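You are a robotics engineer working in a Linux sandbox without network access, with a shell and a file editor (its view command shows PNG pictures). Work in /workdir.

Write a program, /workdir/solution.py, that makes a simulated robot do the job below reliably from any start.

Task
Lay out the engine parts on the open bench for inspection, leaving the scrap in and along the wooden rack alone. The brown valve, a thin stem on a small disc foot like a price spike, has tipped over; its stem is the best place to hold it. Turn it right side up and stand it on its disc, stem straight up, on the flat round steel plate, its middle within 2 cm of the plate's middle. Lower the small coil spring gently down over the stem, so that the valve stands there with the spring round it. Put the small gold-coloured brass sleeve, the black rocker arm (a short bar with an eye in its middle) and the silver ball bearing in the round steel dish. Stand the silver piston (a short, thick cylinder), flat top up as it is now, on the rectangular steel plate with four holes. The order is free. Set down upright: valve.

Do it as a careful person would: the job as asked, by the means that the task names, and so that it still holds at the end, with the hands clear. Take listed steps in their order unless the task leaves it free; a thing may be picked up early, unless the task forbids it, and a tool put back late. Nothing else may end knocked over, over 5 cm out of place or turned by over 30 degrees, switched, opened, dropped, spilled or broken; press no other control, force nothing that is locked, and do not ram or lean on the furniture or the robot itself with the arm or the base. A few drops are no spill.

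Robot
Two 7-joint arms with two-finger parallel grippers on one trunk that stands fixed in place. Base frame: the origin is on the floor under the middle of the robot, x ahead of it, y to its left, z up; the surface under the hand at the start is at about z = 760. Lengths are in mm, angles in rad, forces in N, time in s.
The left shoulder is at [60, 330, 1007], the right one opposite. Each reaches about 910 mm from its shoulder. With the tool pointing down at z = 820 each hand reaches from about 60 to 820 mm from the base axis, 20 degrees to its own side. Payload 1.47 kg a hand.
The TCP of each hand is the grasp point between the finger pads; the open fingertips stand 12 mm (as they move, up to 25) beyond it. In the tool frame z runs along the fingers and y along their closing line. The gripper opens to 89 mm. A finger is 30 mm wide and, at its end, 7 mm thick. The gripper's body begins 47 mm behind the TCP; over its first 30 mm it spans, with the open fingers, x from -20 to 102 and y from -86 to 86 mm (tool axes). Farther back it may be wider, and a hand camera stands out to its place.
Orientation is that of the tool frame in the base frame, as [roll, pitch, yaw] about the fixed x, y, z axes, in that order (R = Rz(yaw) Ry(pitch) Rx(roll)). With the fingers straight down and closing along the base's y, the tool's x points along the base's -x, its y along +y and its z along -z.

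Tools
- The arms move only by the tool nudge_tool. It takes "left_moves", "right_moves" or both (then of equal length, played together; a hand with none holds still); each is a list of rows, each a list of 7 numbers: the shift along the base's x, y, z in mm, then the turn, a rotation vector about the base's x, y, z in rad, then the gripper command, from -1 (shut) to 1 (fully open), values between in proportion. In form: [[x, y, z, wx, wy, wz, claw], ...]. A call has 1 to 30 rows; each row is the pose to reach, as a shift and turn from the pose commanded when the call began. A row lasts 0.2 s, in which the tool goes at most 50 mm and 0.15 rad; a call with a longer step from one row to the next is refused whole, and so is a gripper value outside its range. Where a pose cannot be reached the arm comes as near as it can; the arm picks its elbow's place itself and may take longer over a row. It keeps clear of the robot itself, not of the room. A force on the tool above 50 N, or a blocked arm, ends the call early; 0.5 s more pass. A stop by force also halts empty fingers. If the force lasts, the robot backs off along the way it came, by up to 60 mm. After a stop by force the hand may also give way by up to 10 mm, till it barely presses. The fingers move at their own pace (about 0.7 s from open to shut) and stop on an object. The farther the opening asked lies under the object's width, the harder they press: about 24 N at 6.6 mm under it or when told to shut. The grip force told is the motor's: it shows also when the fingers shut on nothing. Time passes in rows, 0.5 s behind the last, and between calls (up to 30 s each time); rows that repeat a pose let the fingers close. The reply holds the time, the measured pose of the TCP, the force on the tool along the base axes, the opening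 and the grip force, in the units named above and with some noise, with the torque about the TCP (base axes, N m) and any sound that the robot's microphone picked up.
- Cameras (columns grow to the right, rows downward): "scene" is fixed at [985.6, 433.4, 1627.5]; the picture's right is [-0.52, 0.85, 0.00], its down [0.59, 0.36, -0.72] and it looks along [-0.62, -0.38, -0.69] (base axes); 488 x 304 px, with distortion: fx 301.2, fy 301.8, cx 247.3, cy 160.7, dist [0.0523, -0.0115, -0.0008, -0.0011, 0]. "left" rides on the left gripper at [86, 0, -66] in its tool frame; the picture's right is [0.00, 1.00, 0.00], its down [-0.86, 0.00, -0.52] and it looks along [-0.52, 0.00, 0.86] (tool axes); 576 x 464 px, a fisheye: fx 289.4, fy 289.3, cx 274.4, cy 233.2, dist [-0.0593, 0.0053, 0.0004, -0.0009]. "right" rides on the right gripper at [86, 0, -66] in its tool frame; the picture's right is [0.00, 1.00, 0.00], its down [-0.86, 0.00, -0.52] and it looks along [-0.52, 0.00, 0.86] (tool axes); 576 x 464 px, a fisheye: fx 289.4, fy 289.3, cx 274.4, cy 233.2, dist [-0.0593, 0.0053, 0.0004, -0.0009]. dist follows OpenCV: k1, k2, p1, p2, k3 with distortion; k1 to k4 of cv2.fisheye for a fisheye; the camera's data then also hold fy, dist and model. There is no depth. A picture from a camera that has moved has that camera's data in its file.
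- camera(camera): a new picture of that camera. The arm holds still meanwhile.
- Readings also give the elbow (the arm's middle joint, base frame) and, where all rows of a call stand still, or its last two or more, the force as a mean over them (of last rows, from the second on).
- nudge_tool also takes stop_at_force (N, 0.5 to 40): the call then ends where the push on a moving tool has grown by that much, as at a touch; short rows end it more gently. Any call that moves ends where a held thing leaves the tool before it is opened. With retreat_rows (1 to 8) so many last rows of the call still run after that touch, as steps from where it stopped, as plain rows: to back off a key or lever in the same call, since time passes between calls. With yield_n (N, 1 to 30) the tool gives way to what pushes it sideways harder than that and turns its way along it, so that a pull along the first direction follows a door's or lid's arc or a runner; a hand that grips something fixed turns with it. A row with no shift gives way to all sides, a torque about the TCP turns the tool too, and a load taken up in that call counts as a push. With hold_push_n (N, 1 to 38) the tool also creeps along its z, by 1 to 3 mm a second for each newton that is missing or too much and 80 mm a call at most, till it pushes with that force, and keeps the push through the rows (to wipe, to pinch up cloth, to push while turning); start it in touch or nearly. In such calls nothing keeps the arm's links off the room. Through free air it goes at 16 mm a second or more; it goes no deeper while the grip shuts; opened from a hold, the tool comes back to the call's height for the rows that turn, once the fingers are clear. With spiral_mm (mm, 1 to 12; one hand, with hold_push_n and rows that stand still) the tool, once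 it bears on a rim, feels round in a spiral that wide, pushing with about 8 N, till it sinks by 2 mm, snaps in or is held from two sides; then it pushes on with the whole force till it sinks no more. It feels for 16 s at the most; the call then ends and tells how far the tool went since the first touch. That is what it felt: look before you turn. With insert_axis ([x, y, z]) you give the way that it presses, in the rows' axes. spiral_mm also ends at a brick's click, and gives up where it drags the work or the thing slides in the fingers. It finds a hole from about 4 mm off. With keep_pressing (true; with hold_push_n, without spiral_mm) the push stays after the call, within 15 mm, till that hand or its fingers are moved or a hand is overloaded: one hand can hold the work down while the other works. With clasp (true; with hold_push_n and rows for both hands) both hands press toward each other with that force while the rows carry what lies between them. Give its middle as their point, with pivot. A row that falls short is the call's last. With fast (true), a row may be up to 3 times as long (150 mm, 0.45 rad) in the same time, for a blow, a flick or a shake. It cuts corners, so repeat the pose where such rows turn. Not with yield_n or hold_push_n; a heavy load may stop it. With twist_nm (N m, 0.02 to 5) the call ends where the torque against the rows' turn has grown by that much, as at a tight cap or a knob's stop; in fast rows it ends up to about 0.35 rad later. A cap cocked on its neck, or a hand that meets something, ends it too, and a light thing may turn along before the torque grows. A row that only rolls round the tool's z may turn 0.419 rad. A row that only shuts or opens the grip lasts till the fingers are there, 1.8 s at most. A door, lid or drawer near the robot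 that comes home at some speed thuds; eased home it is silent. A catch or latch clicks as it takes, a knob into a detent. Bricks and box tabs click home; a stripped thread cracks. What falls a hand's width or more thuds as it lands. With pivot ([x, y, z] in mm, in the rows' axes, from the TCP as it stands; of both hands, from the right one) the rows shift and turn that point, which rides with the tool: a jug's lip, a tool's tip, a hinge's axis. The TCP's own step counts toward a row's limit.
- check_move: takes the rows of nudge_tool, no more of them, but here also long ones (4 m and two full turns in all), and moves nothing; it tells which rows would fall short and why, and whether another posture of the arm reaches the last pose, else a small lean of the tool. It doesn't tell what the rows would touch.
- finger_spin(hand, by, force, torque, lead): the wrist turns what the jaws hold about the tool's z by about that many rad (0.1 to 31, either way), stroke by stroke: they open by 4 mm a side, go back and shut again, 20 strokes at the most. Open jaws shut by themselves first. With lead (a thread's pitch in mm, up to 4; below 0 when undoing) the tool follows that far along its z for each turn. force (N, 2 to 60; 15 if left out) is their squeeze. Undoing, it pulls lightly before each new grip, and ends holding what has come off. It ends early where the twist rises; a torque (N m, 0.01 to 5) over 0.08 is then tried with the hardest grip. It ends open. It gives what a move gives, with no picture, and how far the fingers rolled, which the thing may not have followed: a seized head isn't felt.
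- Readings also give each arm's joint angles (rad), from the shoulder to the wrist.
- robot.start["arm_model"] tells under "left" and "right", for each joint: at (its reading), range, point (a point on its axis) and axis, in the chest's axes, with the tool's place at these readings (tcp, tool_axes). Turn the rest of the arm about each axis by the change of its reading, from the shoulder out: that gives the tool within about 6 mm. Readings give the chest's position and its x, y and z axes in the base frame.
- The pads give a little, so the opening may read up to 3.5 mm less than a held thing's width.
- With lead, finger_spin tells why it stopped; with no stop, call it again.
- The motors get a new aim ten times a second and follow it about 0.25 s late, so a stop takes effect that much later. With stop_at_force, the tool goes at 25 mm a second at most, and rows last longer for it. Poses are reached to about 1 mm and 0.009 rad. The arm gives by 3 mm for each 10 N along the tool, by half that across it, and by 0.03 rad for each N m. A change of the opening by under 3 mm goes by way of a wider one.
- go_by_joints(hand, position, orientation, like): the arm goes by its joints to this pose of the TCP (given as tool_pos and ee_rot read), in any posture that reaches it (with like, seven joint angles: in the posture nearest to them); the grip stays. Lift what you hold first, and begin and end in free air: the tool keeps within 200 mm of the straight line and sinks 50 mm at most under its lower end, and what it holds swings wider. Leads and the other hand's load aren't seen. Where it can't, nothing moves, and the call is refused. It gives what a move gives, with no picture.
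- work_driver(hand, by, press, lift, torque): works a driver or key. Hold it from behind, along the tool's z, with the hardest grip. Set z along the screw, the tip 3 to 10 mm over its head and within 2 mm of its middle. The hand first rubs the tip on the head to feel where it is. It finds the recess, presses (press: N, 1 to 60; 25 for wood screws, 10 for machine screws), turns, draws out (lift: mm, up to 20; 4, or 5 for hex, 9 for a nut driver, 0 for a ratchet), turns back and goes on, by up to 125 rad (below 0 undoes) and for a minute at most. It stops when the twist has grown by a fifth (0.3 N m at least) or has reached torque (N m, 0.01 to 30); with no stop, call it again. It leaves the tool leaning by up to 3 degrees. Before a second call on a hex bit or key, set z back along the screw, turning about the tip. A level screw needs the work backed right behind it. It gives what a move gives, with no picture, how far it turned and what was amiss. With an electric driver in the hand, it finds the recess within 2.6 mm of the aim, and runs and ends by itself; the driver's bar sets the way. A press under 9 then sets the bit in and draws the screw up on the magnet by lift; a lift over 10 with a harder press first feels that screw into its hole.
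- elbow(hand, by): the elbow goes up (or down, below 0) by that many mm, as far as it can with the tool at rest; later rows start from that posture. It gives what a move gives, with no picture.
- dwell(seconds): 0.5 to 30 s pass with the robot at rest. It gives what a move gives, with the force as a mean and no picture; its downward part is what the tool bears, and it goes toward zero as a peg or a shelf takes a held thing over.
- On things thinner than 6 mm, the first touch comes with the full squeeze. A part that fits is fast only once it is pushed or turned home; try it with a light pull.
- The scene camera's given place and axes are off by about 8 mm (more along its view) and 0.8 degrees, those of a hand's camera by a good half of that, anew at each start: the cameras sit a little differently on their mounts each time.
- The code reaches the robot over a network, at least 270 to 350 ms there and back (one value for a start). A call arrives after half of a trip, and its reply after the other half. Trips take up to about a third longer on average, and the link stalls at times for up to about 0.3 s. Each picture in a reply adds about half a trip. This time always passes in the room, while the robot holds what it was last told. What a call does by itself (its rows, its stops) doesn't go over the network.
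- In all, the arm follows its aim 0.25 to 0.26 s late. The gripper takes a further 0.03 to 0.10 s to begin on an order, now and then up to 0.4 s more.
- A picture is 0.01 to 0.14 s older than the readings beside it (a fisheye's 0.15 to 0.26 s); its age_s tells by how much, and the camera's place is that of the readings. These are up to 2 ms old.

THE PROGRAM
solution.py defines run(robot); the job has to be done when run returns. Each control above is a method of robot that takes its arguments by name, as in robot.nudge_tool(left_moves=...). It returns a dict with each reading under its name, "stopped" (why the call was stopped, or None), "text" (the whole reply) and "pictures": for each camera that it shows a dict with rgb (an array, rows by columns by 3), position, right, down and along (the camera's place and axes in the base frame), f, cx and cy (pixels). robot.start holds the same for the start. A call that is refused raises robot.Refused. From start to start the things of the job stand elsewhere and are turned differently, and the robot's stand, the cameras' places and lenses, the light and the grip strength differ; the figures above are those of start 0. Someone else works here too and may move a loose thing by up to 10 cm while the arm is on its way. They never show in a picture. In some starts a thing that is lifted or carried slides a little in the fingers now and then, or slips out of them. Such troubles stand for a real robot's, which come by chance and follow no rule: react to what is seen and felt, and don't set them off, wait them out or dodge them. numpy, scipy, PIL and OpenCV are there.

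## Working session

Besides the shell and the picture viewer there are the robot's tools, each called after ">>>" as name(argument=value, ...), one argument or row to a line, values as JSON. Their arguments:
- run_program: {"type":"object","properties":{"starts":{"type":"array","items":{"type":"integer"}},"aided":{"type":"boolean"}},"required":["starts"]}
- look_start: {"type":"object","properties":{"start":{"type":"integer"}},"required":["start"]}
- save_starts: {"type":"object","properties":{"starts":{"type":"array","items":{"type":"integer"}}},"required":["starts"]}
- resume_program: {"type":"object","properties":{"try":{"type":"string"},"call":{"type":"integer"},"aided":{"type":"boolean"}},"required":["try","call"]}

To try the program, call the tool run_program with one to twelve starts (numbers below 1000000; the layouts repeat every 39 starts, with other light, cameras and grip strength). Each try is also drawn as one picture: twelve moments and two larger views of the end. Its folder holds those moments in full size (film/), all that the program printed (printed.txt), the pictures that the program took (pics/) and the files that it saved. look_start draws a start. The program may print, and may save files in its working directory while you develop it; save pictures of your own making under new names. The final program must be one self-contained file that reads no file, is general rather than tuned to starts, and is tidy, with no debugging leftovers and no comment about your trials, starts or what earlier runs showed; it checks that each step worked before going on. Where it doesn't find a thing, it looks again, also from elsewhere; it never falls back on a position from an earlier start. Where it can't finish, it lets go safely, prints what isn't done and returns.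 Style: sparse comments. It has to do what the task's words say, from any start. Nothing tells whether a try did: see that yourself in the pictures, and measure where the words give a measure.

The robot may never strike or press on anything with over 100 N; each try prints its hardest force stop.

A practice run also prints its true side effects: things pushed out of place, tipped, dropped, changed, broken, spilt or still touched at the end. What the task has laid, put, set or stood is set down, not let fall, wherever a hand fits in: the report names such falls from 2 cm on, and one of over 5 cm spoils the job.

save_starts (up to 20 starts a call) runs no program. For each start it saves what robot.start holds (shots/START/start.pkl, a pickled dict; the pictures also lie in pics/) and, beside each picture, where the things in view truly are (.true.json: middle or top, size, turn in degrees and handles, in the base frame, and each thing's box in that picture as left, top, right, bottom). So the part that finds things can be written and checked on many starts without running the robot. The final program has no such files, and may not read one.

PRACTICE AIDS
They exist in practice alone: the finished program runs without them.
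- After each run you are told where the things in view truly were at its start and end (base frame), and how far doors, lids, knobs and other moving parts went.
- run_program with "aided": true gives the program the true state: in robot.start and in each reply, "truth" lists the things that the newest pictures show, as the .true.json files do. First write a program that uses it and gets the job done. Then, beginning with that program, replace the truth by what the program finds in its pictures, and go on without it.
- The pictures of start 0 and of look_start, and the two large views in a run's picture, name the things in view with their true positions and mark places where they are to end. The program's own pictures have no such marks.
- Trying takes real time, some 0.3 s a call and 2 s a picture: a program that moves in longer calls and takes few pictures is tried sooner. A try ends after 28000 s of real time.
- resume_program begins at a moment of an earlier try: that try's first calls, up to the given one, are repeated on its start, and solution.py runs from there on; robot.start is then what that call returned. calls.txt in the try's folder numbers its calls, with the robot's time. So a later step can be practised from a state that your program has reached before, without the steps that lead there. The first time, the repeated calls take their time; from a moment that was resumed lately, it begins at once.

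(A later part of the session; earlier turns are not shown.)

View /workdir/view/s.png

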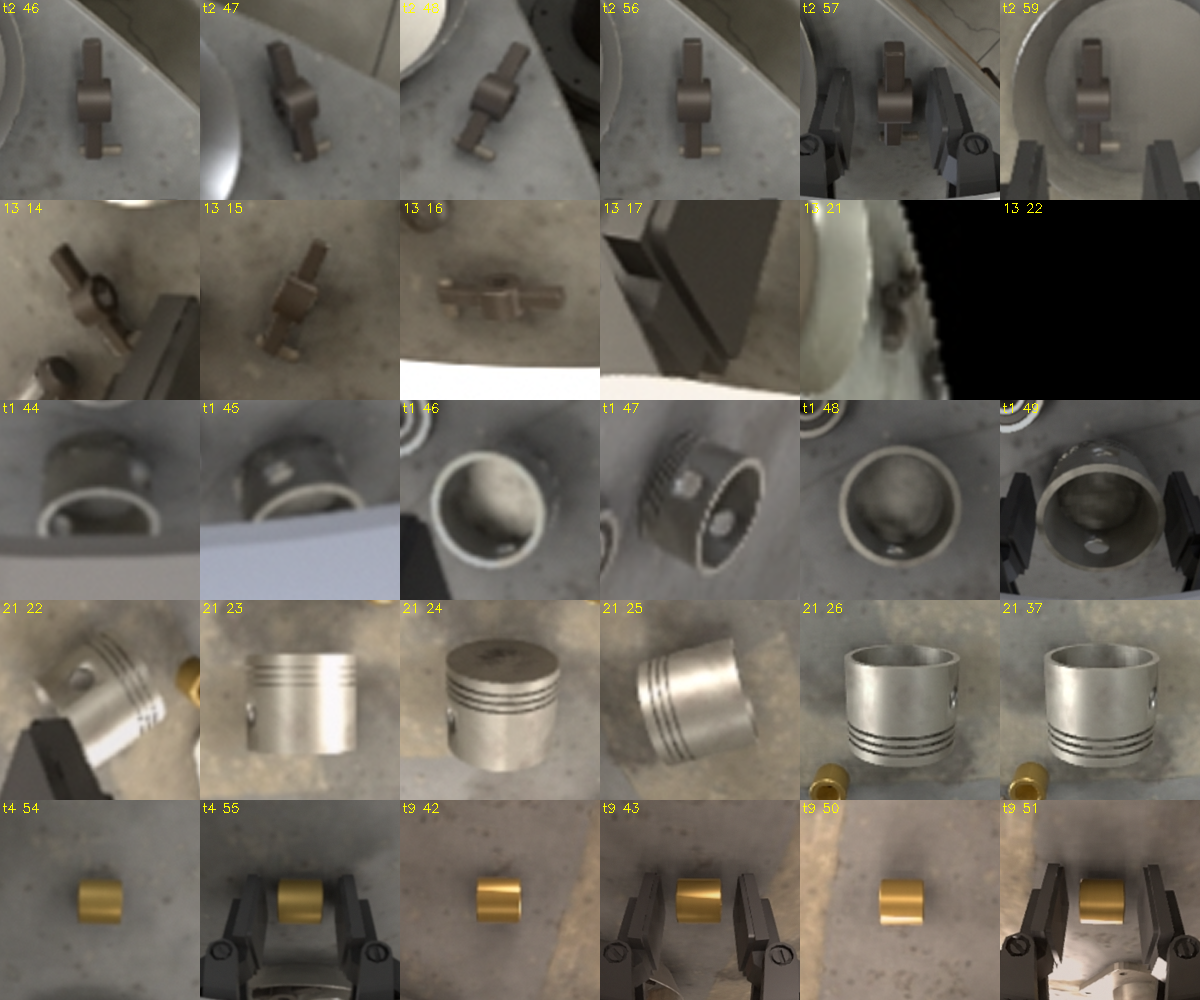

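```bash
cd /workdir && wc -l src/*.py && cat src/a_*.py src/c_*.py
```

```text
  145 src/a_camera.py
   54 src/b_calibrate.py
  181 src/c_parts.py
  189 src/d_find.py
  180 src/e_arm.py
  156 src/f_bench.py
  209 src/g_plan.py
  245 src/h_job.py
 1359 total
"""Lay out the engine parts: find them with the hand cameras, then move and check them one by one."""
from contextlib import suppress
from typing import NamedTuple

import cv2
import numpy as np
from scipy.ndimage import maximum_filter1d
from scipy.optimize import least_squares
from scipy.spatial import cKDTree
from scipy.spatial.transform import Rotation

BENCH = 760.0
AREA = (220.0, 900.0, -540.0, 600.0)
UP = np.array([0.0, 0.0, 1.0])
YAWS = np.arange(24) * np.pi / 12


def unit(v):
    return v / (np.linalg.norm(v, axis=-1, keepdims=True) + 1e-9)


def apart(first, second):
    return float(np.hypot(*(first[:2] - second[:2])))


def wrap(angle, period=2 * np.pi):
    return (angle + period / 2) % period - period / 2


def rotation(pose):
    """Poses are [x, y, z, yaw, tilt, roll]."""
    return Rotation.from_euler("ZYX", np.asarray(pose)[..., 3:]).as_matrix()


def tool_rotation(pose):
    """Yaw 0 has the camera toward the robot; a positive tilt raises the camera."""
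    return rotation(pose) * [-1.0, 1.0, -1.0]


def tip_depth(opening):
    return float(np.interp(opening, [0, 18, 31, 45, 58, 71, 89], [24.6, 25.3, 25.0, 23.7, 21.7, 18.7, 12.2]))


def finger_boxes(opening):
    """Fingers and their links as (low, high) corners in the tool frame."""
    w, tip = opening / 2, tip_depth(opening)
    right = [((-15, w, tip - 22), (15, w + 7.5, tip)),
             ((-15, w, tip - 50), (15, w + 12, tip - 18)),
             ((-15, w + 5, -47), (15, w + 34, tip - 46))]
    left = [((a[0], -b[1], a[2]), (b[0], -a[1], b[2])) for a, b in right]
    return np.array(right + left, float)


def grid(area, step):
    x, y = np.arange(area[0], area[1], step), np.arange(area[2], area[3], step)
    return np.stack(np.meshgrid(x, y, indexing="ij"), -1).astype(np.float32)


def blur(image, sigma):
    return cv2.GaussianBlur(image, (0, 0), sigma)


def edge_field(log, valid):
    """Doubled-angle edge directions, saturating at a few times the grain of the bench."""
    grey = blur(log.mean(2), 0.6)
    colour = blur(np.dstack([log[..., 0] - log[..., 1], 0.5 * (log[..., 1] - log[..., 2])]), 1.0)
    layers = np.dstack([grey, 2.5 * colour])
    gx, gy = cv2.Scharr(layers, -1, 1, 0) / 32, cv2.Scharr(layers, -1, 0, 1) / 32
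    energy = (gx * gx + gy * gy).sum(2) + 1e-12
    size = np.sqrt(energy)
    floor = 3 * np.median(size[valid])
    return np.dstack([(gx * gx - gy * gy).sum(2), 2 * (gx * gy).sum(2)]) * (size / (size + floor) / energy)[..., None]


class View:
    """A hand camera's picture, with the hand's state when it was taken."""

    def __init__(self, hand, picture, tool, axes, opening, load=None):
        self.hand, self.tool, self.axes, self.opening, self.load = hand, tool, axes, opening, load
        self.given_place = np.array(picture["position"], float)
        given = np.array([picture["right"], picture["down"], picture["along"]], float).T
        self.given_axes = Rotation.from_matrix(given).as_matrix()
        self.f = np.array([picture["f"], picture.get("fy", picture["f"])], float)
        self.c = np.array([picture["cx"], picture["cy"]], float)
        self.k = np.array(picture["dist"], float)[:4]
        self.log = np.log(np.asarray(picture["rgb"], np.float32) + 12)
        self.place, self.R = self.given_place, self.given_axes
        rows, cols = np.mgrid[:self.log.shape[0], :self.log.shape[1]]
        self.lit = (np.hypot(cols - self.c[0], rows - self.c[1]) < 0.95 * self.f[0]) & (rows < 385)
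        self.valid = self.lit & (rows < 245)

    def corrected(self, mount):
        return self.given_place + self.given_axes @ mount[:3], self.given_axes @ Rotation.from_rotvec(mount[3:]).as_matrix()

    def project(self, points):
        q = (points - self.place.astype(points.dtype)) @ self.R.astype(points.dtype)
        r = np.hypot(q[..., 0], q[..., 1]) + 1e-6
        angle = np.arctan2(r, q[..., 2])
        a, k = angle * angle, self.k.tolist()
        scale = angle * (1 + a * (k[0] + a * (k[1] + a * (k[2] + a * k[3])))) / r
        return (q[..., :2] * scale[..., None] * self.f + self.c).astype(np.float32)

    def rays(self, pixels):
        x = (pixels - self.c) / self.f
        bent = np.linalg.norm(x, axis=-1) + 1e-9
        angle, k = bent, self.k
        for _ in range(6):
            a = angle * angle
            angle = bent / (1 + a * (k[0] + a * (k[1] + a * (k[2] + a * k[3]))))
        return np.concatenate([x * (np.sin(angle) / bent)[..., None], np.cos(angle)[..., None]], -1)

    def from_above(self, image, cells, z):
        points = np.dstack([cells, np.full(cells.shape[:2], z, np.float32)])
        return cv2.remap(image, self.project(points), None, cv2.INTER_LINEAR)

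    def depth_to(self, boxes):
        """Per pixel, the distance to the nearest of these boxes of the tool frame."""
        height, width = self.lit.shape
        rays = self.rays(grid((0.5, width, 0.5, height), 2).transpose(1, 0, 2)) @ (self.R.T @ self.axes)
        eye = (self.place - self.tool) @ self.axes
        depth = np.full(rays.shape[:2], 1e4)
        for low, high in boxes:
            a, b = (low - eye) / (rays + 1e-9), (high - eye) / (rays + 1e-9)
            enter, leave = np.minimum(a, b).max(-1), np.maximum(a, b).min(-1)
            depth = np.where((enter < leave) & (enter > 0), np.minimum(depth, enter), depth)
        depth = cv2.resize(depth.astype(np.float32), (width, height), interpolation=cv2.INTER_NEAREST)
        return cv2.erode(depth, np.ones((7, 7))) * self.lit

    def prepare(self, mount):
        """Apply the mount and work out the edge and colour layers."""
        self.place, self.R = self.corrected(mount)
        self.fingers = self.depth_to(finger_boxes(self.opening))
        self.blocked = self.fingers if self.load is None else np.minimum(self.fingers, self.depth_to([self.load]))
        self.valid = self.blocked > 9e3
        red, green, blue = blur(self.log, 0.8).transpose(2, 0, 1)
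        tones = np.dstack([-(red + green + blue) / 3, red - green, green - blue])
        inside = cv2.resize(self.valid.astype(np.float32), None, fx=0.125, fy=0.125, interpolation=cv2.INTER_AREA)
        small = cv2.resize(tones * self.valid[..., None], None, fx=0.125, fy=0.125, interpolation=cv2.INTER_AREA)
        around = cv2.resize(blur(small, 7) / (blur(inside, 7)[..., None] + 1e-6), self.valid.shape[::-1])
        self.tones = np.tanh((tones - around) / np.float32([0.6, 0.15, 0.6]))
        sharp = edge_field(self.log, self.valid)
        self.edges = [blur(sharp, 0.6), blur(sharp, 2.0)]
        self.busy = np.linalg.norm(self.edges[0], axis=-1)
        tinted = np.linalg.norm(self.tones * np.float32([4.8, 3.2, 6]), axis=-1) - 2.2
        self.marked = np.maximum((blur(self.busy, 2) - 0.42) / 0.15, tinted).clip(-1, 1)
def circle(count):
    angle = (np.arange(count) + 0.5) * 2 * np.pi / count
    return np.c_[np.cos(angle), np.sin(angle), np.zeros(count)]


def edge_rows(points, tangents, first, second, convex, weight):
    """Edge samples: point, tangent, the normals of both faces, whether they meet convexly, weight."""
    columns = [np.broadcast_to(part, points.shape) for part in (points, tangents, first, second)]
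    return np.c_[np.hstack(columns), np.full(len(points), float(convex)), np.full(len(points), weight)]


def lathe(profile, count, centre=(0, 0, 0)):
    """Rings of a turned part; the profile's (radius, height, weight) run out along the foot, up, and back in."""
    profile, out, rows = np.array(profile, float), circle(count), []
    steps = unit(np.diff(profile[:, :2], axis=0))
    for (radius, height, weight), a, b in zip(profile[1:-1], steps, steps[1:]):
        if weight:
            rows.append(edge_rows(radius * out + height * UP + centre, np.cross(UP, out), a[1] * out - a[0] * UP,
                                  b[1] * out - b[0] * UP, a[0] * b[1] - a[1] * b[0] >= 0, weight / count))
    return np.vstack(rows)


def straight(start, end, first, second, weight, count):
    points = np.linspace(start, end, count)
    return edge_rows(points, unit(points[-1] - points[0]), first, second, True, weight / count)


def surface(radius, heights, count):
    return np.vstack([np.c_[radius * circle(count) + height * UP, circle(count)] for height in heights])


def flat_ring(radius, height, count):
    return np.c_[radius * circle(count) + height * UP, np.tile(UP, (count, 1))]


def slant(pose):
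    """The angle between a part's own axis and the vertical."""
    return float(np.arccos(np.clip(np.cos(pose[4]) * np.cos(pose[5]), -1, 1)))


def lies(pose):
    return 0.7 < slant(pose) < 2.4


class Rest(NamedTuple):
    """A way for a part to lie, and its look then: edge fit, edge density, darkness, redness, yellowness.

    With no yaws to try, it is too rare to be looked for all over the bench."""
    look: tuple
    tilt: float = 0.0
    height: float = 0.0
    yaws: int = 1
    period: float = np.pi
    roll: float = 0.0

    def pose(self, place, yaw):
        return np.r_[place[:2], BENCH + self.height, yaw, self.tilt, self.roll]


class Part:
    """A part's edges, colour and bulk, given above its foot and kept about its middle."""

    def __init__(self, height, radius, edges, rests, outline=None, skin=None, tone=(0, 0, 0), bulk=None, slack=1.0, leans=()):
        middle = height / 2 * UP
        self.height, self.radius, self.slack = height, radius, slack
        self.rests = [rest._replace(height=rest.height or height / 2) for rest in rests]
        self.edges = np.vstack(edges).astype(np.float32)
        self.edges[:, :3] -= middle
        side, low, high, weight = outline or (radius, 0, height, 0)
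        self.side, self.side_weight = side, weight / 16
        self.side_heights = np.linspace(low, high, 8) - height / 2
        self.skin = np.vstack(skin or [flat_ring(radius, height, 1)]).astype(np.float32)
        self.skin[:, :3] -= middle
        self.tone = np.float32(tone)
        self.pieces = [piece - middle for piece in bulk or [cylinder(radius, 0, height)]]
        self.bulk = np.vstack(self.pieces)
        self.leans = [Rest((), tilt, -self.foot(np.array([0, 0, 0, 0, tilt, 0]))) for tilt in leans]

    def rest(self, pose):
        return min(self.rests, key=lambda rest: abs(rest.tilt + rest.roll - slant(pose)))

    def body(self, pose):
        return self.bulk @ rotation(pose).T + pose[:3]

    def foot(self, pose):
        return self.body(pose)[:, 2].min()


def cylinder(radius, low, high):
    cells = grid((-radius, radius, -radius, radius), 5).reshape(-1, 2)
    lid = np.c_[cells, np.zeros(len(cells))][np.linalg.norm(cells, axis=1) < radius - 2]
    wall = radius * circle(max(4, int(radius * 2.2)))
    return np.vstack([lid + low * UP, lid + high * UP] + [wall + z * UP for z in np.linspace(low, high, int((high - low) / 4) + 2)])


def block(half_length, half_width, low, high):
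    x, y = (np.linspace(-half, half, int(half / 2.5) + 2) for half in (half_length, half_width))
    return np.array([(a, b, z) for a in x for b in y for z in (low, high)])


def sump_plate():
    x, y = np.eye(3)[:2]
    edges = [lathe([(9, 8, 0), (3, 8, 0.3), (3, 0, 0)], 6, (40 * s, 30 * t, 0)) for s in (-1, 1) for t in (-1, 1)]
    for s in (-1, 1):
        edges += [straight((-41, 40 * s, 7.5), (41, 40 * s, 7.5), UP, s * y, 1, 20),
                  straight((50 * s, -31, 7.5), (50 * s, 31, 7.5), UP, s * x, 1, 16)]
    return Part(8, 64, edges, [Rest((0.56, 0.23, -0.1, 0.03, 0.01), yaws=24)], bulk=[block(50, 40, 0, 8)], slack=2)


def rocker():
    x, y = np.eye(3)[:2]
    edges = [lathe([(0, 0, 0), (10.8, 0, 0.3), (10.8, 18, 0.7), (4.7, 18, 0.5), (4.7, 0, 0)], 20)]
    for s in (-1, 1):
        edges.append(straight((30 * s, -3, 12), (30 * s, 3, 12), UP, s * x, 0.15, 3))
        edges += [straight((13 * s, 5 * t, z), (28 * s, 5 * t, z), n * UP, t * y, 0.3, 5)
                  for t in (-1, 1) for z, n in ((12, 1), (3, -1))]
    skin = [np.c_[[(a, 0, 12) for a in (-27, -16, -13, 13, 16, 27)], np.tile(UP, (6, 1))], flat_ring(7.5, 18, 8)]
    bulk = [cylinder(10.8, 0, 18), block(30, 5, 3, 13)] + [block(2, 2, 21, 22) + 22 * s * x for s in (-1, 1)]
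    rests = [Rest((0.43, 0.52, 0.58, 0.32, 0.05), yaws=16), Rest((0.4, 0.52, 0.55, 0.3, 0.05), 0, 10.8, 0, roll=np.pi / 2)]
    return Part(18, 31, edges, rests, (10.8, 3, 16, 0.2), skin, (0.4, 0.2, 0), bulk, leans=(0.45, 0.9))


def dish():
    edges = [lathe([(0, 0, 0), (50, 0, 0), (61.5, 25.5, 1), (60, 25.5, 0), (48.6, 2, 1), (0, 2, 0)], 64)]
    wall = [(48.5 + (z - 4) * 0.55) * circle(110) + z * UP for z in (7, 11, 16, 21, 26)]
    return Part(26, 62, edges, [Rest((0.53, 0.3, 0, 0.07, 0.02))], bulk=[cylinder(48, 0, 4)] + wall, slack=2.5)


def round_plate():
    edges = [lathe([(0, 0, 0), (39.4, 0, 0.3), (39.2, 5.6, 1), (0, 5.6, 0)], 64)]
    return Part(6, 39.5, edges, [Rest((0.48, 0.25, -0.07, 0.11, 0))], slack=1.7)


def piston():
    grooves = [(26, z, 0.25) for z in (31, 33, 35, 37, 39, 41)]
    edges = [lathe([(0, 38, 0), (22, 38, 0), (22, 0, 0.8), (26, 0, 0.8)] + grooves + [(25.8, 45, 1.3), (0, 45, 0)], 32)]
    rests = [Rest((0.29, 0.33, -0.05, 0.04, 0.02)), Rest((0.32, 0.44, -0.1, 0.04, 0.03), np.pi / 2, 26, 24, 2 * np.pi),
             Rest((0.5, 0.48, 0.25, 0.08, 0.04), np.pi)]
    return Part(45, 26, edges, rests, (26, 3, 42, 0.8), leans=(0.3,))


def bearing():
    face = [(20.7, 12, 1), (16.8, 12, 1), (11.3, 12, 1), (8.3, 12, 1)]
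    edges = [lathe([(8.3, 6, 0)] + [(radius, 0, 0.7) for radius, _, _ in face[::-1]] + face + [(8.3, 6, 0)], 28)]
    rests = [Rest((0.64, 0.63, 0.15, 0.06, 0.02)), Rest((0.44, 0.52, 0.03, 0.03, 0.01), np.pi / 2, 21, 0)]
    return Part(12, 21, edges, rests, (21, 2, 10, 0.15), leans=(0.5, 1.05))


def sleeve():
    edges = [lathe([(7, 9, 0), (7, 0, 0.7), (10.8, 0, 1), (10.8, 20, 1), (7, 20, 0.7), (7, 11, 0)], 24)]
    rests = [Rest((0.55, 0.68, 0.42, 0.62, 0.52)), Rest((0.52, 0.62, 0.3, 0.58, 0.5), np.pi / 2, 10.8, 8)]
    skin = [flat_ring(9, 20, 8), surface(9.5, (5, 10, 15), 8)]
    return Part(20, 10.8, edges, rests, (10.8, 2, 18, 0.7), skin, (0, 0, 0.6), leans=(0.8,))


def spring():
    coils = [(11.3, z, 0.2) for z in np.arange(3, 34, 3.7)]
    edges = [lathe([(8.4, 9, 0), (8.4, 0, 0.5), (11.3, 0, 0.7)] + coils + [(11.3, 36, 0.7), (8.4, 36, 0.5), (8.4, 27, 0)], 20)]
    rests = [Rest((0.31, 0.52, 0.3, 0.36, 0.11)), Rest((0.31, 0.48, 0.32, 0.33, 0.1), np.pi / 2, 11.5, 12)]
    skin = [flat_ring(10, 36, 8), surface(10, (6, 14, 22, 30), 6)]
    return Part(36, 11.5, edges, rests, (11.5, 3, 33, 0.5), skin, (0, 0.2, -0.1), leans=(0.4, 1.15))


def valve():
    edges = [lathe([(0, 0, 0), (12.2, 0, 0.5), (12.2, 2, 0.6), (3, 6, 0), (2.5, 70, 0.15), (0, 70, 0)], 24)]
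    rests = [Rest((0.47, 0.55, 0.36, 0.38, 0.1)), Rest((0.5, 0.55, 0.25, 0.38, 0.1), np.pi / 2 + 0.14, 7.3, 36, 2 * np.pi)]
    skin = [flat_ring(8, 3, 6), surface(0.3, np.linspace(12, 66, 7), 4)] + [flat_ring(0, z, 1) for z in range(15, 70, 10)]
    bulk = [cylinder(12.2, 0, 4), cylinder(2.5, 4, 70)]
    return Part(70, 12.2, edges, rests, (2.5, 12, 67, 2), skin, (0.15, 0.3, 0), bulk, leans=(1.0, 1.35, 2.05))


def stem():
    """What shows of the valve above the spring."""
    edges = [lathe([(2.5, 0, 0), (2.5, 70, 0.3), (0, 70, 0)], 24)]
    return Part(70, 2.5, edges, [Rest((0.38, 0.55, 0.27, 0.33, 0.07))], (2.5, 47, 68, 2),
                [surface(0.3, np.linspace(48, 68, 5), 4)], (0.15, 0.3, 0), [cylinder(2.5, 45, 70)])


PARTS = {"dish": dish(), "sump plate": sump_plate(), "round plate": round_plate(), "bearing": bearing(),
         "sleeve": sleeve(), "rocker": rocker(), "spring": spring(), "valve": valve(), "piston": piston()}
STEM = stem()
```

```bash
cd /workdir && cat src/d_*.py
```

```text
def features(part, eyes):
    """Edge points, tangents and weights as seen from these eyes, all in the part's own frame."""
    rows, eyes = part.edges, eyes.astype(np.float32)
    ray = unit(eyes[:, None] - rows[:, :3])
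    first, second = (ray * rows[:, 6:9]).sum(-1), (ray * rows[:, 9:12]).sum(-1)
    facing = np.where(rows[:, 12] > 0, np.maximum(first, second), np.minimum(first, second))
    weights = rows[:, 13] * np.clip(4 * facing, 0, 1)
    away = np.linalg.norm(eyes[:, :2], axis=1)[:, None] + 1e-3
    toward, lean = eyes * [1, 1, 0] / away, np.minimum(part.side / away, 1)
    across = np.cross(UP, toward) * np.sqrt(1 - lean ** 2)
    outline = np.concatenate([(part.side * (lean * toward + s * across))[:, None] + part.side_heights[:, None] * UP for s in (-1, 1)], 1)
    points = np.concatenate([np.broadcast_to(rows[:, :3], ray.shape), outline], 1).astype(np.float32)
    tangents = np.r_[rows[:, 3:6], np.tile(UP, (16, 1))].astype(np.float32)
    weights = np.c_[weights, np.tile(part.side_weight * (lean < 1), 16)]
    lengthwise = (unit(eyes[:, None] - points) * tangents).sum(-1)
    skin = (unit(eyes[:, None] - part.skin[:, :3]) * part.skin[:, 3:]).sum(-1) > 0.2
    return points, tangents, weights * np.sqrt(np.maximum(1 - lengthwise ** 2, 0)), skin


def agreement(field, way):
    """How well the edges in the field run along this way in the picture."""
    u, v = way[..., 0], way[..., 1]
    return (field[..., 0] * (v * v - u * u) - 2 * field[..., 1] * u * v) / (u * u + v * v + 1e-9)


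def evidence(part, poses, view, soft, held):
    """For each pose: the fit and weight of its edge samples, their weight if none were hidden, and its colour's fit."""
    turn = rotation(poses).transpose(0, 2, 1).astype(np.float32)
    place = poses[:, None, :3].astype(np.float32)
    eyes = np.einsum("nij,nj->ni", turn, view.place - poses[:, :3])
    points, tangents, weights, skin = features(part, eyes)
    weights = weights * (100 / np.linalg.norm(eyes, axis=1)[:, None]) ** 2 / weights.sum(1)[:, None]

    def look(points):
        pixels = view.project(points)
        cover = cv2.remap(view.fingers if held else view.blocked, pixels, None, cv2.INTER_NEAREST)
        return pixels, cover > np.linalg.norm(points - view.place, axis=-1) - 4

    points = points @ turn + place
    pixels, clear = look(points)
    fit = agreement(cv2.remap(view.edges[soft], pixels, None, cv2.INTER_LINEAR), view.project(points + tangents @ turn) - pixels)
    colour = 0.0
    if part.tone.any():
        pixels, bare = look(part.skin[:, :3] @ turn + place)
        tone = cv2.remap(view.tones, pixels, None, cv2.INTER_LINEAR) @ part.tone
        colour = (tone * skin * bare).sum(1) / ((skin * bare).sum(1) + 0.5)
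    return fit, weights * clear, weights.sum(1), colour


def match(part, poses, views, soft=False, held=False):
    """How well the part at each of these poses explains the views; about 0 for bare bench."""
    total, mass = 0.0, 1e-6
    for view in views:
        fit, weights, whole, colour = evidence(part, poses, view, soft, held)
        shown = weights.sum(1)
        total, mass = total + shown * ((weights * fit).sum(1) / (0.85 * shown + 0.15 * whole) + colour), mass + shown
    return total / mass


def likeness(part, pose, views):
    """About 1 where the edges fit all round, the colours are the part's and it is no piece of something larger."""
    fits, weights, looks, shares = 0.0, 0.0, [], []
    for view in views:
        outside = np.ones(view.valid.shape, np.uint8)
        for piece in part.pieces:
            corners = np.round(view.project(piece @ rotation(pose).T + pose[:3])).astype(np.int32)
            cv2.fillConvexPoly(outside, cv2.convexHull(corners), 0)
        gap = cv2.distanceTransform(outside, cv2.DIST_L2, 3) * np.linalg.norm(view.place - pose[:3]) / view.f[0]
        inside, around = (gap == 0) & view.valid, (gap > 3) & (gap < 11) & view.valid
        fit, weight = (rows[0] for rows in evidence(part, pose[None], view, False, False)[:2])
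        if min(inside.sum(), around.sum()) > 10 and weight.any():
            fits, weights = fits + weight * fit, weights + weight
            looks.append(np.r_[view.busy[around].mean(), np.percentile(view.tones[around] @ part.tone, 75),
                               view.busy[inside].mean(), view.tones[inside].mean(0)])
            shares.append(weight.sum())
    if not looks:
        return -1.0
    tenth = np.minimum(np.cumsum(weights) / weights.sum() * 10, 9.5).astype(int)
    weakest = np.sort(np.bincount(tenth, fits, 10) / (np.bincount(tenth, weights, 10) + 1e-9))[:4].mean()
    look, usual = np.average(looks, 0, shares), part.rest(pose).look
    unlike = (((look[2:] - usual[1:]) / [0.14, 0.3, 0.14, 0.08] / part.slack) ** 2).sum()
    edges = (fits.sum() / weights.sum() + weakest) / 2 / usual[0]
    merged = 1.5 * max(look[0] - 0.35, 0) + np.clip(look[1] / (usual[2:] @ part.tone + 1e-6) - 0.55, 0, 0.4)
    return float(min(edges, 1.1) - 0.3 * np.log1p(unlike) - merged)


def best_views(views, point, count):
    """The nearest views that have the point in plain sight."""
    def shows(view):
        u, v = np.round(view.project(point)).astype(int)
        return 0 <= v < view.valid.shape[0] and 0 <= u < view.valid.shape[1] and view.valid[v, u]

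    return sorted(filter(shows, views), key=lambda view: np.linalg.norm(view.place - point))[:count]


def refine(part, pose, views, shift, rise=0.0, lean=0.0, rounds=7, count=40, held=False):
    """Search round a pose with a shrinking cloud. Round things have no yaw while they stand, no roll while they lie."""
    lying = lies(pose)
    spread = np.array([shift, shift, rise, 0.04 * shift * (lying or part.rests[0].yaws > 1), lean, 0 if lying else lean])
    random, start = np.random.default_rng(0), np.array(pose, float)
    for n in range(rounds):
        noise = random.normal(size=(count // 2, 6)) * spread * 0.66 ** n
        trials = np.vstack([pose, pose + noise, pose - noise])
        strain = np.sqrt((((trials - start) / (spread + 1e-6)) ** 2).sum(1) + 0.1)
        scores = match(part, trials, views, n < 2, held) - (0.025 if held else 0.008) * strain
        pose = trials[np.argsort(-scores)[:3]].T @ [0.5, 0.3, 0.2]
    return pose


class Overhead:
    """The views merged as seen from above, one layer for each height over the bench."""
    STEP, RISE, MARGIN = 2.5, 5.0, 32

    def __init__(self, views, area):
        self.views, self.cells, self.layers, self.found = views, grid(area, self.STEP), {}, {}
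        points = np.dstack([self.cells, np.full(self.cells.shape[:2], BENCH + 10, np.float32)])
        self.bases = []
        for view in views:
            pixels = view.project(points)
            ways = [view.project(points + np.float32(way)) - pixels for way in ((1, 0, 0), (0, 1, 0), (1, 1, 0), (1, -1, 0))]
            fits = [np.dstack([agreement(np.float32(field), way) for field in ((1, 0), (0, 1))]) for way in ways]
            distance = np.linalg.norm(points - view.place, axis=-1)
            weight = (300 / distance) ** 2 * ((view.place[2] - BENCH) / distance) ** 2
            self.bases.append(((fits[0] - fits[1]) / 2, (fits[2] - fits[3]) / 2, weight.astype(np.float32)))

    def layer(self, level):
        if level not in self.layers:
            points = np.dstack([self.cells, np.full(self.cells.shape[:2], BENCH + level * self.RISE, np.float32)])
            total, mass = 0.0, 0.08
            for view, (square, slanted, weight) in zip(self.views, self.bases):
                pixels = view.project(points)
                field, tones = (cv2.remap(image, pixels, None, cv2.INTER_LINEAR) for image in (view.edges[1], view.tones))
                weight = weight * (cv2.remap(view.blocked, pixels, None, cv2.INTER_NEAREST) > 9e3)
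                ways = [field[..., 0] * base[..., 0] + field[..., 1] * base[..., 1] for base in (square, slanted)]
                total, mass = total + np.stack(ways + list(tones.transpose(2, 0, 1))) * weight, mass + weight
            self.layers[level] = np.pad(total / mass, [(0, 0)] + [(self.MARGIN, self.MARGIN)] * 2)
        return self.layers[level]

    def response(self, part, pose):
        turn = rotation(pose)
        points, tangents, weights, skin = features(part, (1e4 * UP @ turn)[None])
        u, v = unit((tangents @ turn.T)[:, :2]).T
        shares, skin = weights[0] / weights.sum(), part.skin[skin[0], :3]
        terms = [(points[0], channel, shares * factor) for channel, factor in enumerate((u * u - v * v, 2 * u * v))]
        terms += [(skin, 2 + channel, np.full(len(skin), factor / max(len(skin), 1))) for channel, factor in enumerate(part.tone)]
        total = np.zeros(self.cells.shape[:2], np.float32)
        for where, channel, factors in terms:
            where = np.round((where @ turn.T + (pose[2] - BENCH) * UP) / [self.STEP, self.STEP, self.RISE]).astype(int)
            for (i, j, level), factor in zip(where + [self.MARGIN, self.MARGIN, 0], factors):
                if abs(factor) > 1e-3:
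                    total += np.float32(factor) * self.layer(level)[channel, i:i + total.shape[0], j:j + total.shape[1]]
        return total

    def candidates(self, part, rest):
        """The places at which a part so resting fits, the best first."""
        if (part, rest) not in self.found:
            self.found[part, rest] = list(self.peaks(part, rest))
        return self.found[part, rest]

    def peaks(self, part, rest):
        poses = [rest.pose(np.zeros(2), rest.period * n / rest.yaws) for n in range(rest.yaws)]
        responses = np.array([self.response(part, pose) for pose in poses])
        best = responses.max(0)
        peaks = np.argwhere((best == cv2.dilate(best, np.ones((7, 7)))) & (best > 0.03))
        for i, j in peaks[np.argsort(-best[tuple(peaks.T)])[:40]]:
            yield np.r_[self.cells[i, j], poses[responses[:, i, j].argmax()][2:]]


def relief(views, cells, height, bias=0.05):
    """From -1 where the views see bare bench through these cells to 1 where they all see something else.

    The bias decides where they see little."""
    layer = np.dstack([cells, np.full(cells.shape[:2], BENCH + height, np.float32)])
    total, mass = bias, abs(bias)
    for view in views:
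        pixels = view.project(layer)
        weight = (cv2.remap(view.blocked, pixels, None, cv2.INTER_NEAREST) > 9e3) / ((layer - view.place) ** 2).sum(-1) * 9e4
        total, mass = total + weight * cv2.remap(view.marked, pixels, None, cv2.INTER_LINEAR), mass + weight
    return total / mass


def clutter(views):
    """Points of the space in which no view sees bare bench; too many rather than too few."""
    cells, points, standing = grid(AREA, 8), [], True
    for height in (6, 16, 26, 36, 48, 64, 84, 110, 140):
        filled = (relief(views, cells, height) > 0.3) & standing
        standing = True if height < 10 else cv2.dilate(filled.astype(np.uint8), np.ones((3, 3))) > 0
        points.append(np.c_[cells[filled], np.full(filled.sum(), BENCH + height)])
    return np.vstack(points)
```

```bash
cd /workdir && cat src/f_*.py
```

```text
DECKS = {"dish": (4, 50), "sump plate": (8, 55), "round plate": (6, 40), "bearing": (12, 20), "valve": (3, 7)}
GOALS = {"piston": "sump plate", "rocker": "dish", "bearing": "dish", "sleeve": "dish", "valve": "round plate", "spring": "valve"}
CELLS = grid((265, 860, -520, 580), 5)


def in_sight(point, views):
    views = best_views(views, point, 2)
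    return len(views) == 2 and apart(views[0].place, point) < 260


class Bench:
    """Where the parts are thought to be, and what else stands about."""

    def __init__(self):
        self.places, self.clutter, self.relief = {}, np.zeros((0, 3)), None

    def floors(self, name, pose):
        """The heights of what a part could stand on here; DECKS gives each one's height and reach."""
        found, bare = [], True
        for other, (height, reach) in DECKS.items():
            place = self.places.get(other)
            if name in GOALS and other != name and place is not None and slant(place) < 0.3 and apart(place, pose) < reach:
                found.append(PARTS[other].foot(place) + height)
                bare = bare and apart(place, pose) > reach - 18
        return np.array([BENCH] * bare + found)

    def settled(self, name, pose, views):
        """A pose that nearly rests flat on something is made to, unless it seems to lean on a neighbour."""
        part = PARTS[name]
        rest, floors = part.rest(pose), self.floors(name, pose)
        floor = floors[np.abs(floors + rest.height - pose[2]).argmin()]
        flat = np.r_[pose[:2], floor + rest.height, pose[3], pose[4] if rest.roll else np.copysign(rest.tilt, pose[4]), rest.roll]
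        flat = refine(part, flat, views, 1.0, rounds=4, count=20)
        props = self.points([name] + ["valve", "spring"] * self.threaded(pose))
        props = props[props[:, 2] > floor + 1.5, :2]
        propped = name in GOALS and cKDTree(part.body(pose)[:, :2]).query(props)[0].min(initial=99) < 4
        if not propped and abs(slant(pose) - slant(flat)) < 0.12 and abs(flat[2] - pose[2]) < 6:
            return flat
        return flat if likeness(part, flat, views) > likeness(part, pose, views) - 0.06 else pose

    def threaded(self, pose):
        """Whether a valve at this pose has the spring round its stem."""
        coil = self.places.get("spring")
        return coil is not None and max(slant(coil), slant(pose)) < 0.3 and apart(coil, pose) < 8

    def model(self, name, pose):
        return STEM if name == "valve" and self.threaded(pose) else PARTS[name]

    def taken(self, name, pose):
        """Whether another part is known to fill this place."""
        return any(other in GOALS and name in GOALS and {other, name} != {"spring", "valve"}
                   and apart(place, pose) < 0.5 * (PARTS[other].radius + PARTS[name].radius)
                   and abs(PARTS[other].foot(place) - PARTS[name].foot(pose)) < 8 for other, place in self.places.items())

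    def guesses(self, name, overhead, ranks):
        """Poses in which the part might lie flat, on the bench or on another thing."""
        part = PARTS[name]
        for rest in (rest for rest in part.rests if rest.yaws):
            for pose in overhead.candidates(part, rest)[ranks]:
                yield pose
                if rest.period > np.pi and name == "piston":
                    yield pose + [0, 0, 0, np.pi, 0, 0]
            if name in GOALS:
                for pose in overhead.candidates(part, rest._replace(height=rest.height + 9))[ranks]:
                    for floor in set(self.floors(name, pose)) - {BENCH}:
                        yield np.r_[pose[:2], floor + rest.height, pose[3:]]

    def odd_guesses(self, name, views):
        """The best of all ways to lie or lean, at the spots that were bare in the first survey and no longer are."""
        part, found = PARTS[name], []
        news = (blur(relief(views, CELLS, 12, -0.5), 1.2) - self.relief) * self.vacant(8)
        for spot in CELLS.reshape(-1, 2)[np.argsort(-news.ravel())[:140]]:
            poses = np.array([rest.pose(spot, yaw) for rest in part.rests + part.leans for yaw in YAWS])
            poses[:, 2] += self.floors(name, spot).min() - BENCH
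            scores = match(part, poses, best_views(views, poses[0, :3], 3), True) + np.zeros(len(poses))
            found.append((scores.max(), poses[scores.argmax()]))
        return [pose for _, pose in sorted(found, key=lambda entry: -entry[0])[:20]]

    def vacant(self, margin):
        return cKDTree(self.points(set(PARTS) - set(GOALS))[:, :2]).query(CELLS, distance_upper_bound=2 * margin)[0] > margin

    def best_fit(self, name, poses, views, best=(0.0, None), bonus=0.0, freedom=1):
        """Fit each promising pose; gives the likeliest and how like the part it is, unless none beats the best so far."""
        lean, winner = 0.03 * freedom * (name in GOALS), None
        for pose in poses:
            part, near = PARTS[name], best_views(views, pose[:3], 5)
            if in_sight(pose[:3], near) and (bonus or match(part, pose[None], near, True)[0] > 0.05):
                pose = refine(part, pose, near, 2.5, 2.5, lean, rounds=5, count=26)
                value = likeness(part, pose, near) + bonus
                if value > best[0] and not self.taken(name, pose):
                    best, winner = (value, pose), (part, pose, near)
        return (best[0], self.settled(name, refine(*winner, 1.5, 1.5, 1.5 * lean), winner[2])) if winner else best

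    def locate(self, name, overhead):
        """Where a part was last seen, less is asked of it; the valve stays in the spring unless it shows elsewhere."""
        known, views, best = self.places.pop(name, None), overhead.views, (0.0, None)
        if known is not None:
            best = (0.75, known) if self.model(name, known) is STEM else self.best_fit(name, [known], views, bonus=0.3)
        for ranks, enough in ((slice(7), 1.05), (slice(7, 32), 0.75)):
            if best[0] < enough:
                best = self.best_fit(name, self.guesses(name, overhead, ranks), views, best)
        return best

    def update(self, views, names, least):
        """Find these parts anew, unless out of sight; gives the doubtful sightings."""
        overhead, doubts = Overhead(views, AREA), {}
        for name in names:
            known = self.places.get(name)
            if known is None or in_sight(known[:3], views):
                self.judge(name, self.locate(name, overhead), least, doubts)
        for name in [name for name in doubts if name in GOALS and self.relief is not None]:
            self.places.pop(name, None)
            self.judge(name, self.best_fit(name, self.odd_guesses(name, views), views, doubts.pop(name), freedom=3), least, doubts)
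        return {name: pose for name, (_, pose) in doubts.items() if pose is not None}

    def judge(self, name, sighting, least, doubts):
        """The bearing's rings and the sleeve's colour are unmistakable; the rocker hardly shows in the dish."""
        value, pose = sighting
        dim = name == "rocker" and pose is not None and self.in_dish(pose)
        if value > 0.25 and (value > least or dim or name == "sleeve" or name == "bearing" and slant(pose) < 0.1):
            self.places[name] = pose
        if value < (0.4 if dim else 0.72):
            doubts[name] = sighting

    def sighted(self, name, view):
        """A part's place as a close view shows it; raises Trouble where it is not about where it was."""
        known = self.places[name]
        part = self.model(name, known)
        pose = refine(part, known, [view], 3.5)
        if apart(pose, known) > 10 or likeness(part, pose, [view]) < 0.2:
            raise Trouble("the %s is not where it was" % name)
        return pose

    def points(self, but):
        return np.vstack([np.zeros((0, 3))] + [PARTS[name].body(pose) for name, pose in self.places.items() if name not in but])

    def note_clutter(self, points, views):
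        """Keep what is not owed to the parts, which will move."""
        self.relief = cv2.dilate(blur(np.where(self.vacant(10), relief(views, CELLS, 12), -0.8), 1.2), np.ones((2, 2)))
        for name, place in self.places.items():
            gaps = cKDTree(PARTS[name].body(place)[:, :2]).query(points[:, :2])[0]
            points = points[gaps > 12 + 0.4 * (points[:, 2] - BENCH)]
        self.clutter = points

    def in_dish(self, pose):
        return "dish" in self.places and apart(pose, self.places["dish"]) < 48

    def in_place(self, name):
        if name not in self.places or GOALS[name] not in self.places:
            return False
        pose, goal = self.places[name], self.places[GOALS[name]]
        if GOALS[name] == "dish":
            return self.in_dish(pose)
        if name == "spring":
            return self.in_place("valve") and self.threaded(goal) and pose[2] < goal[2] - 5
        return slant(pose) < 0.15 and apart(pose, goal) < 13
```

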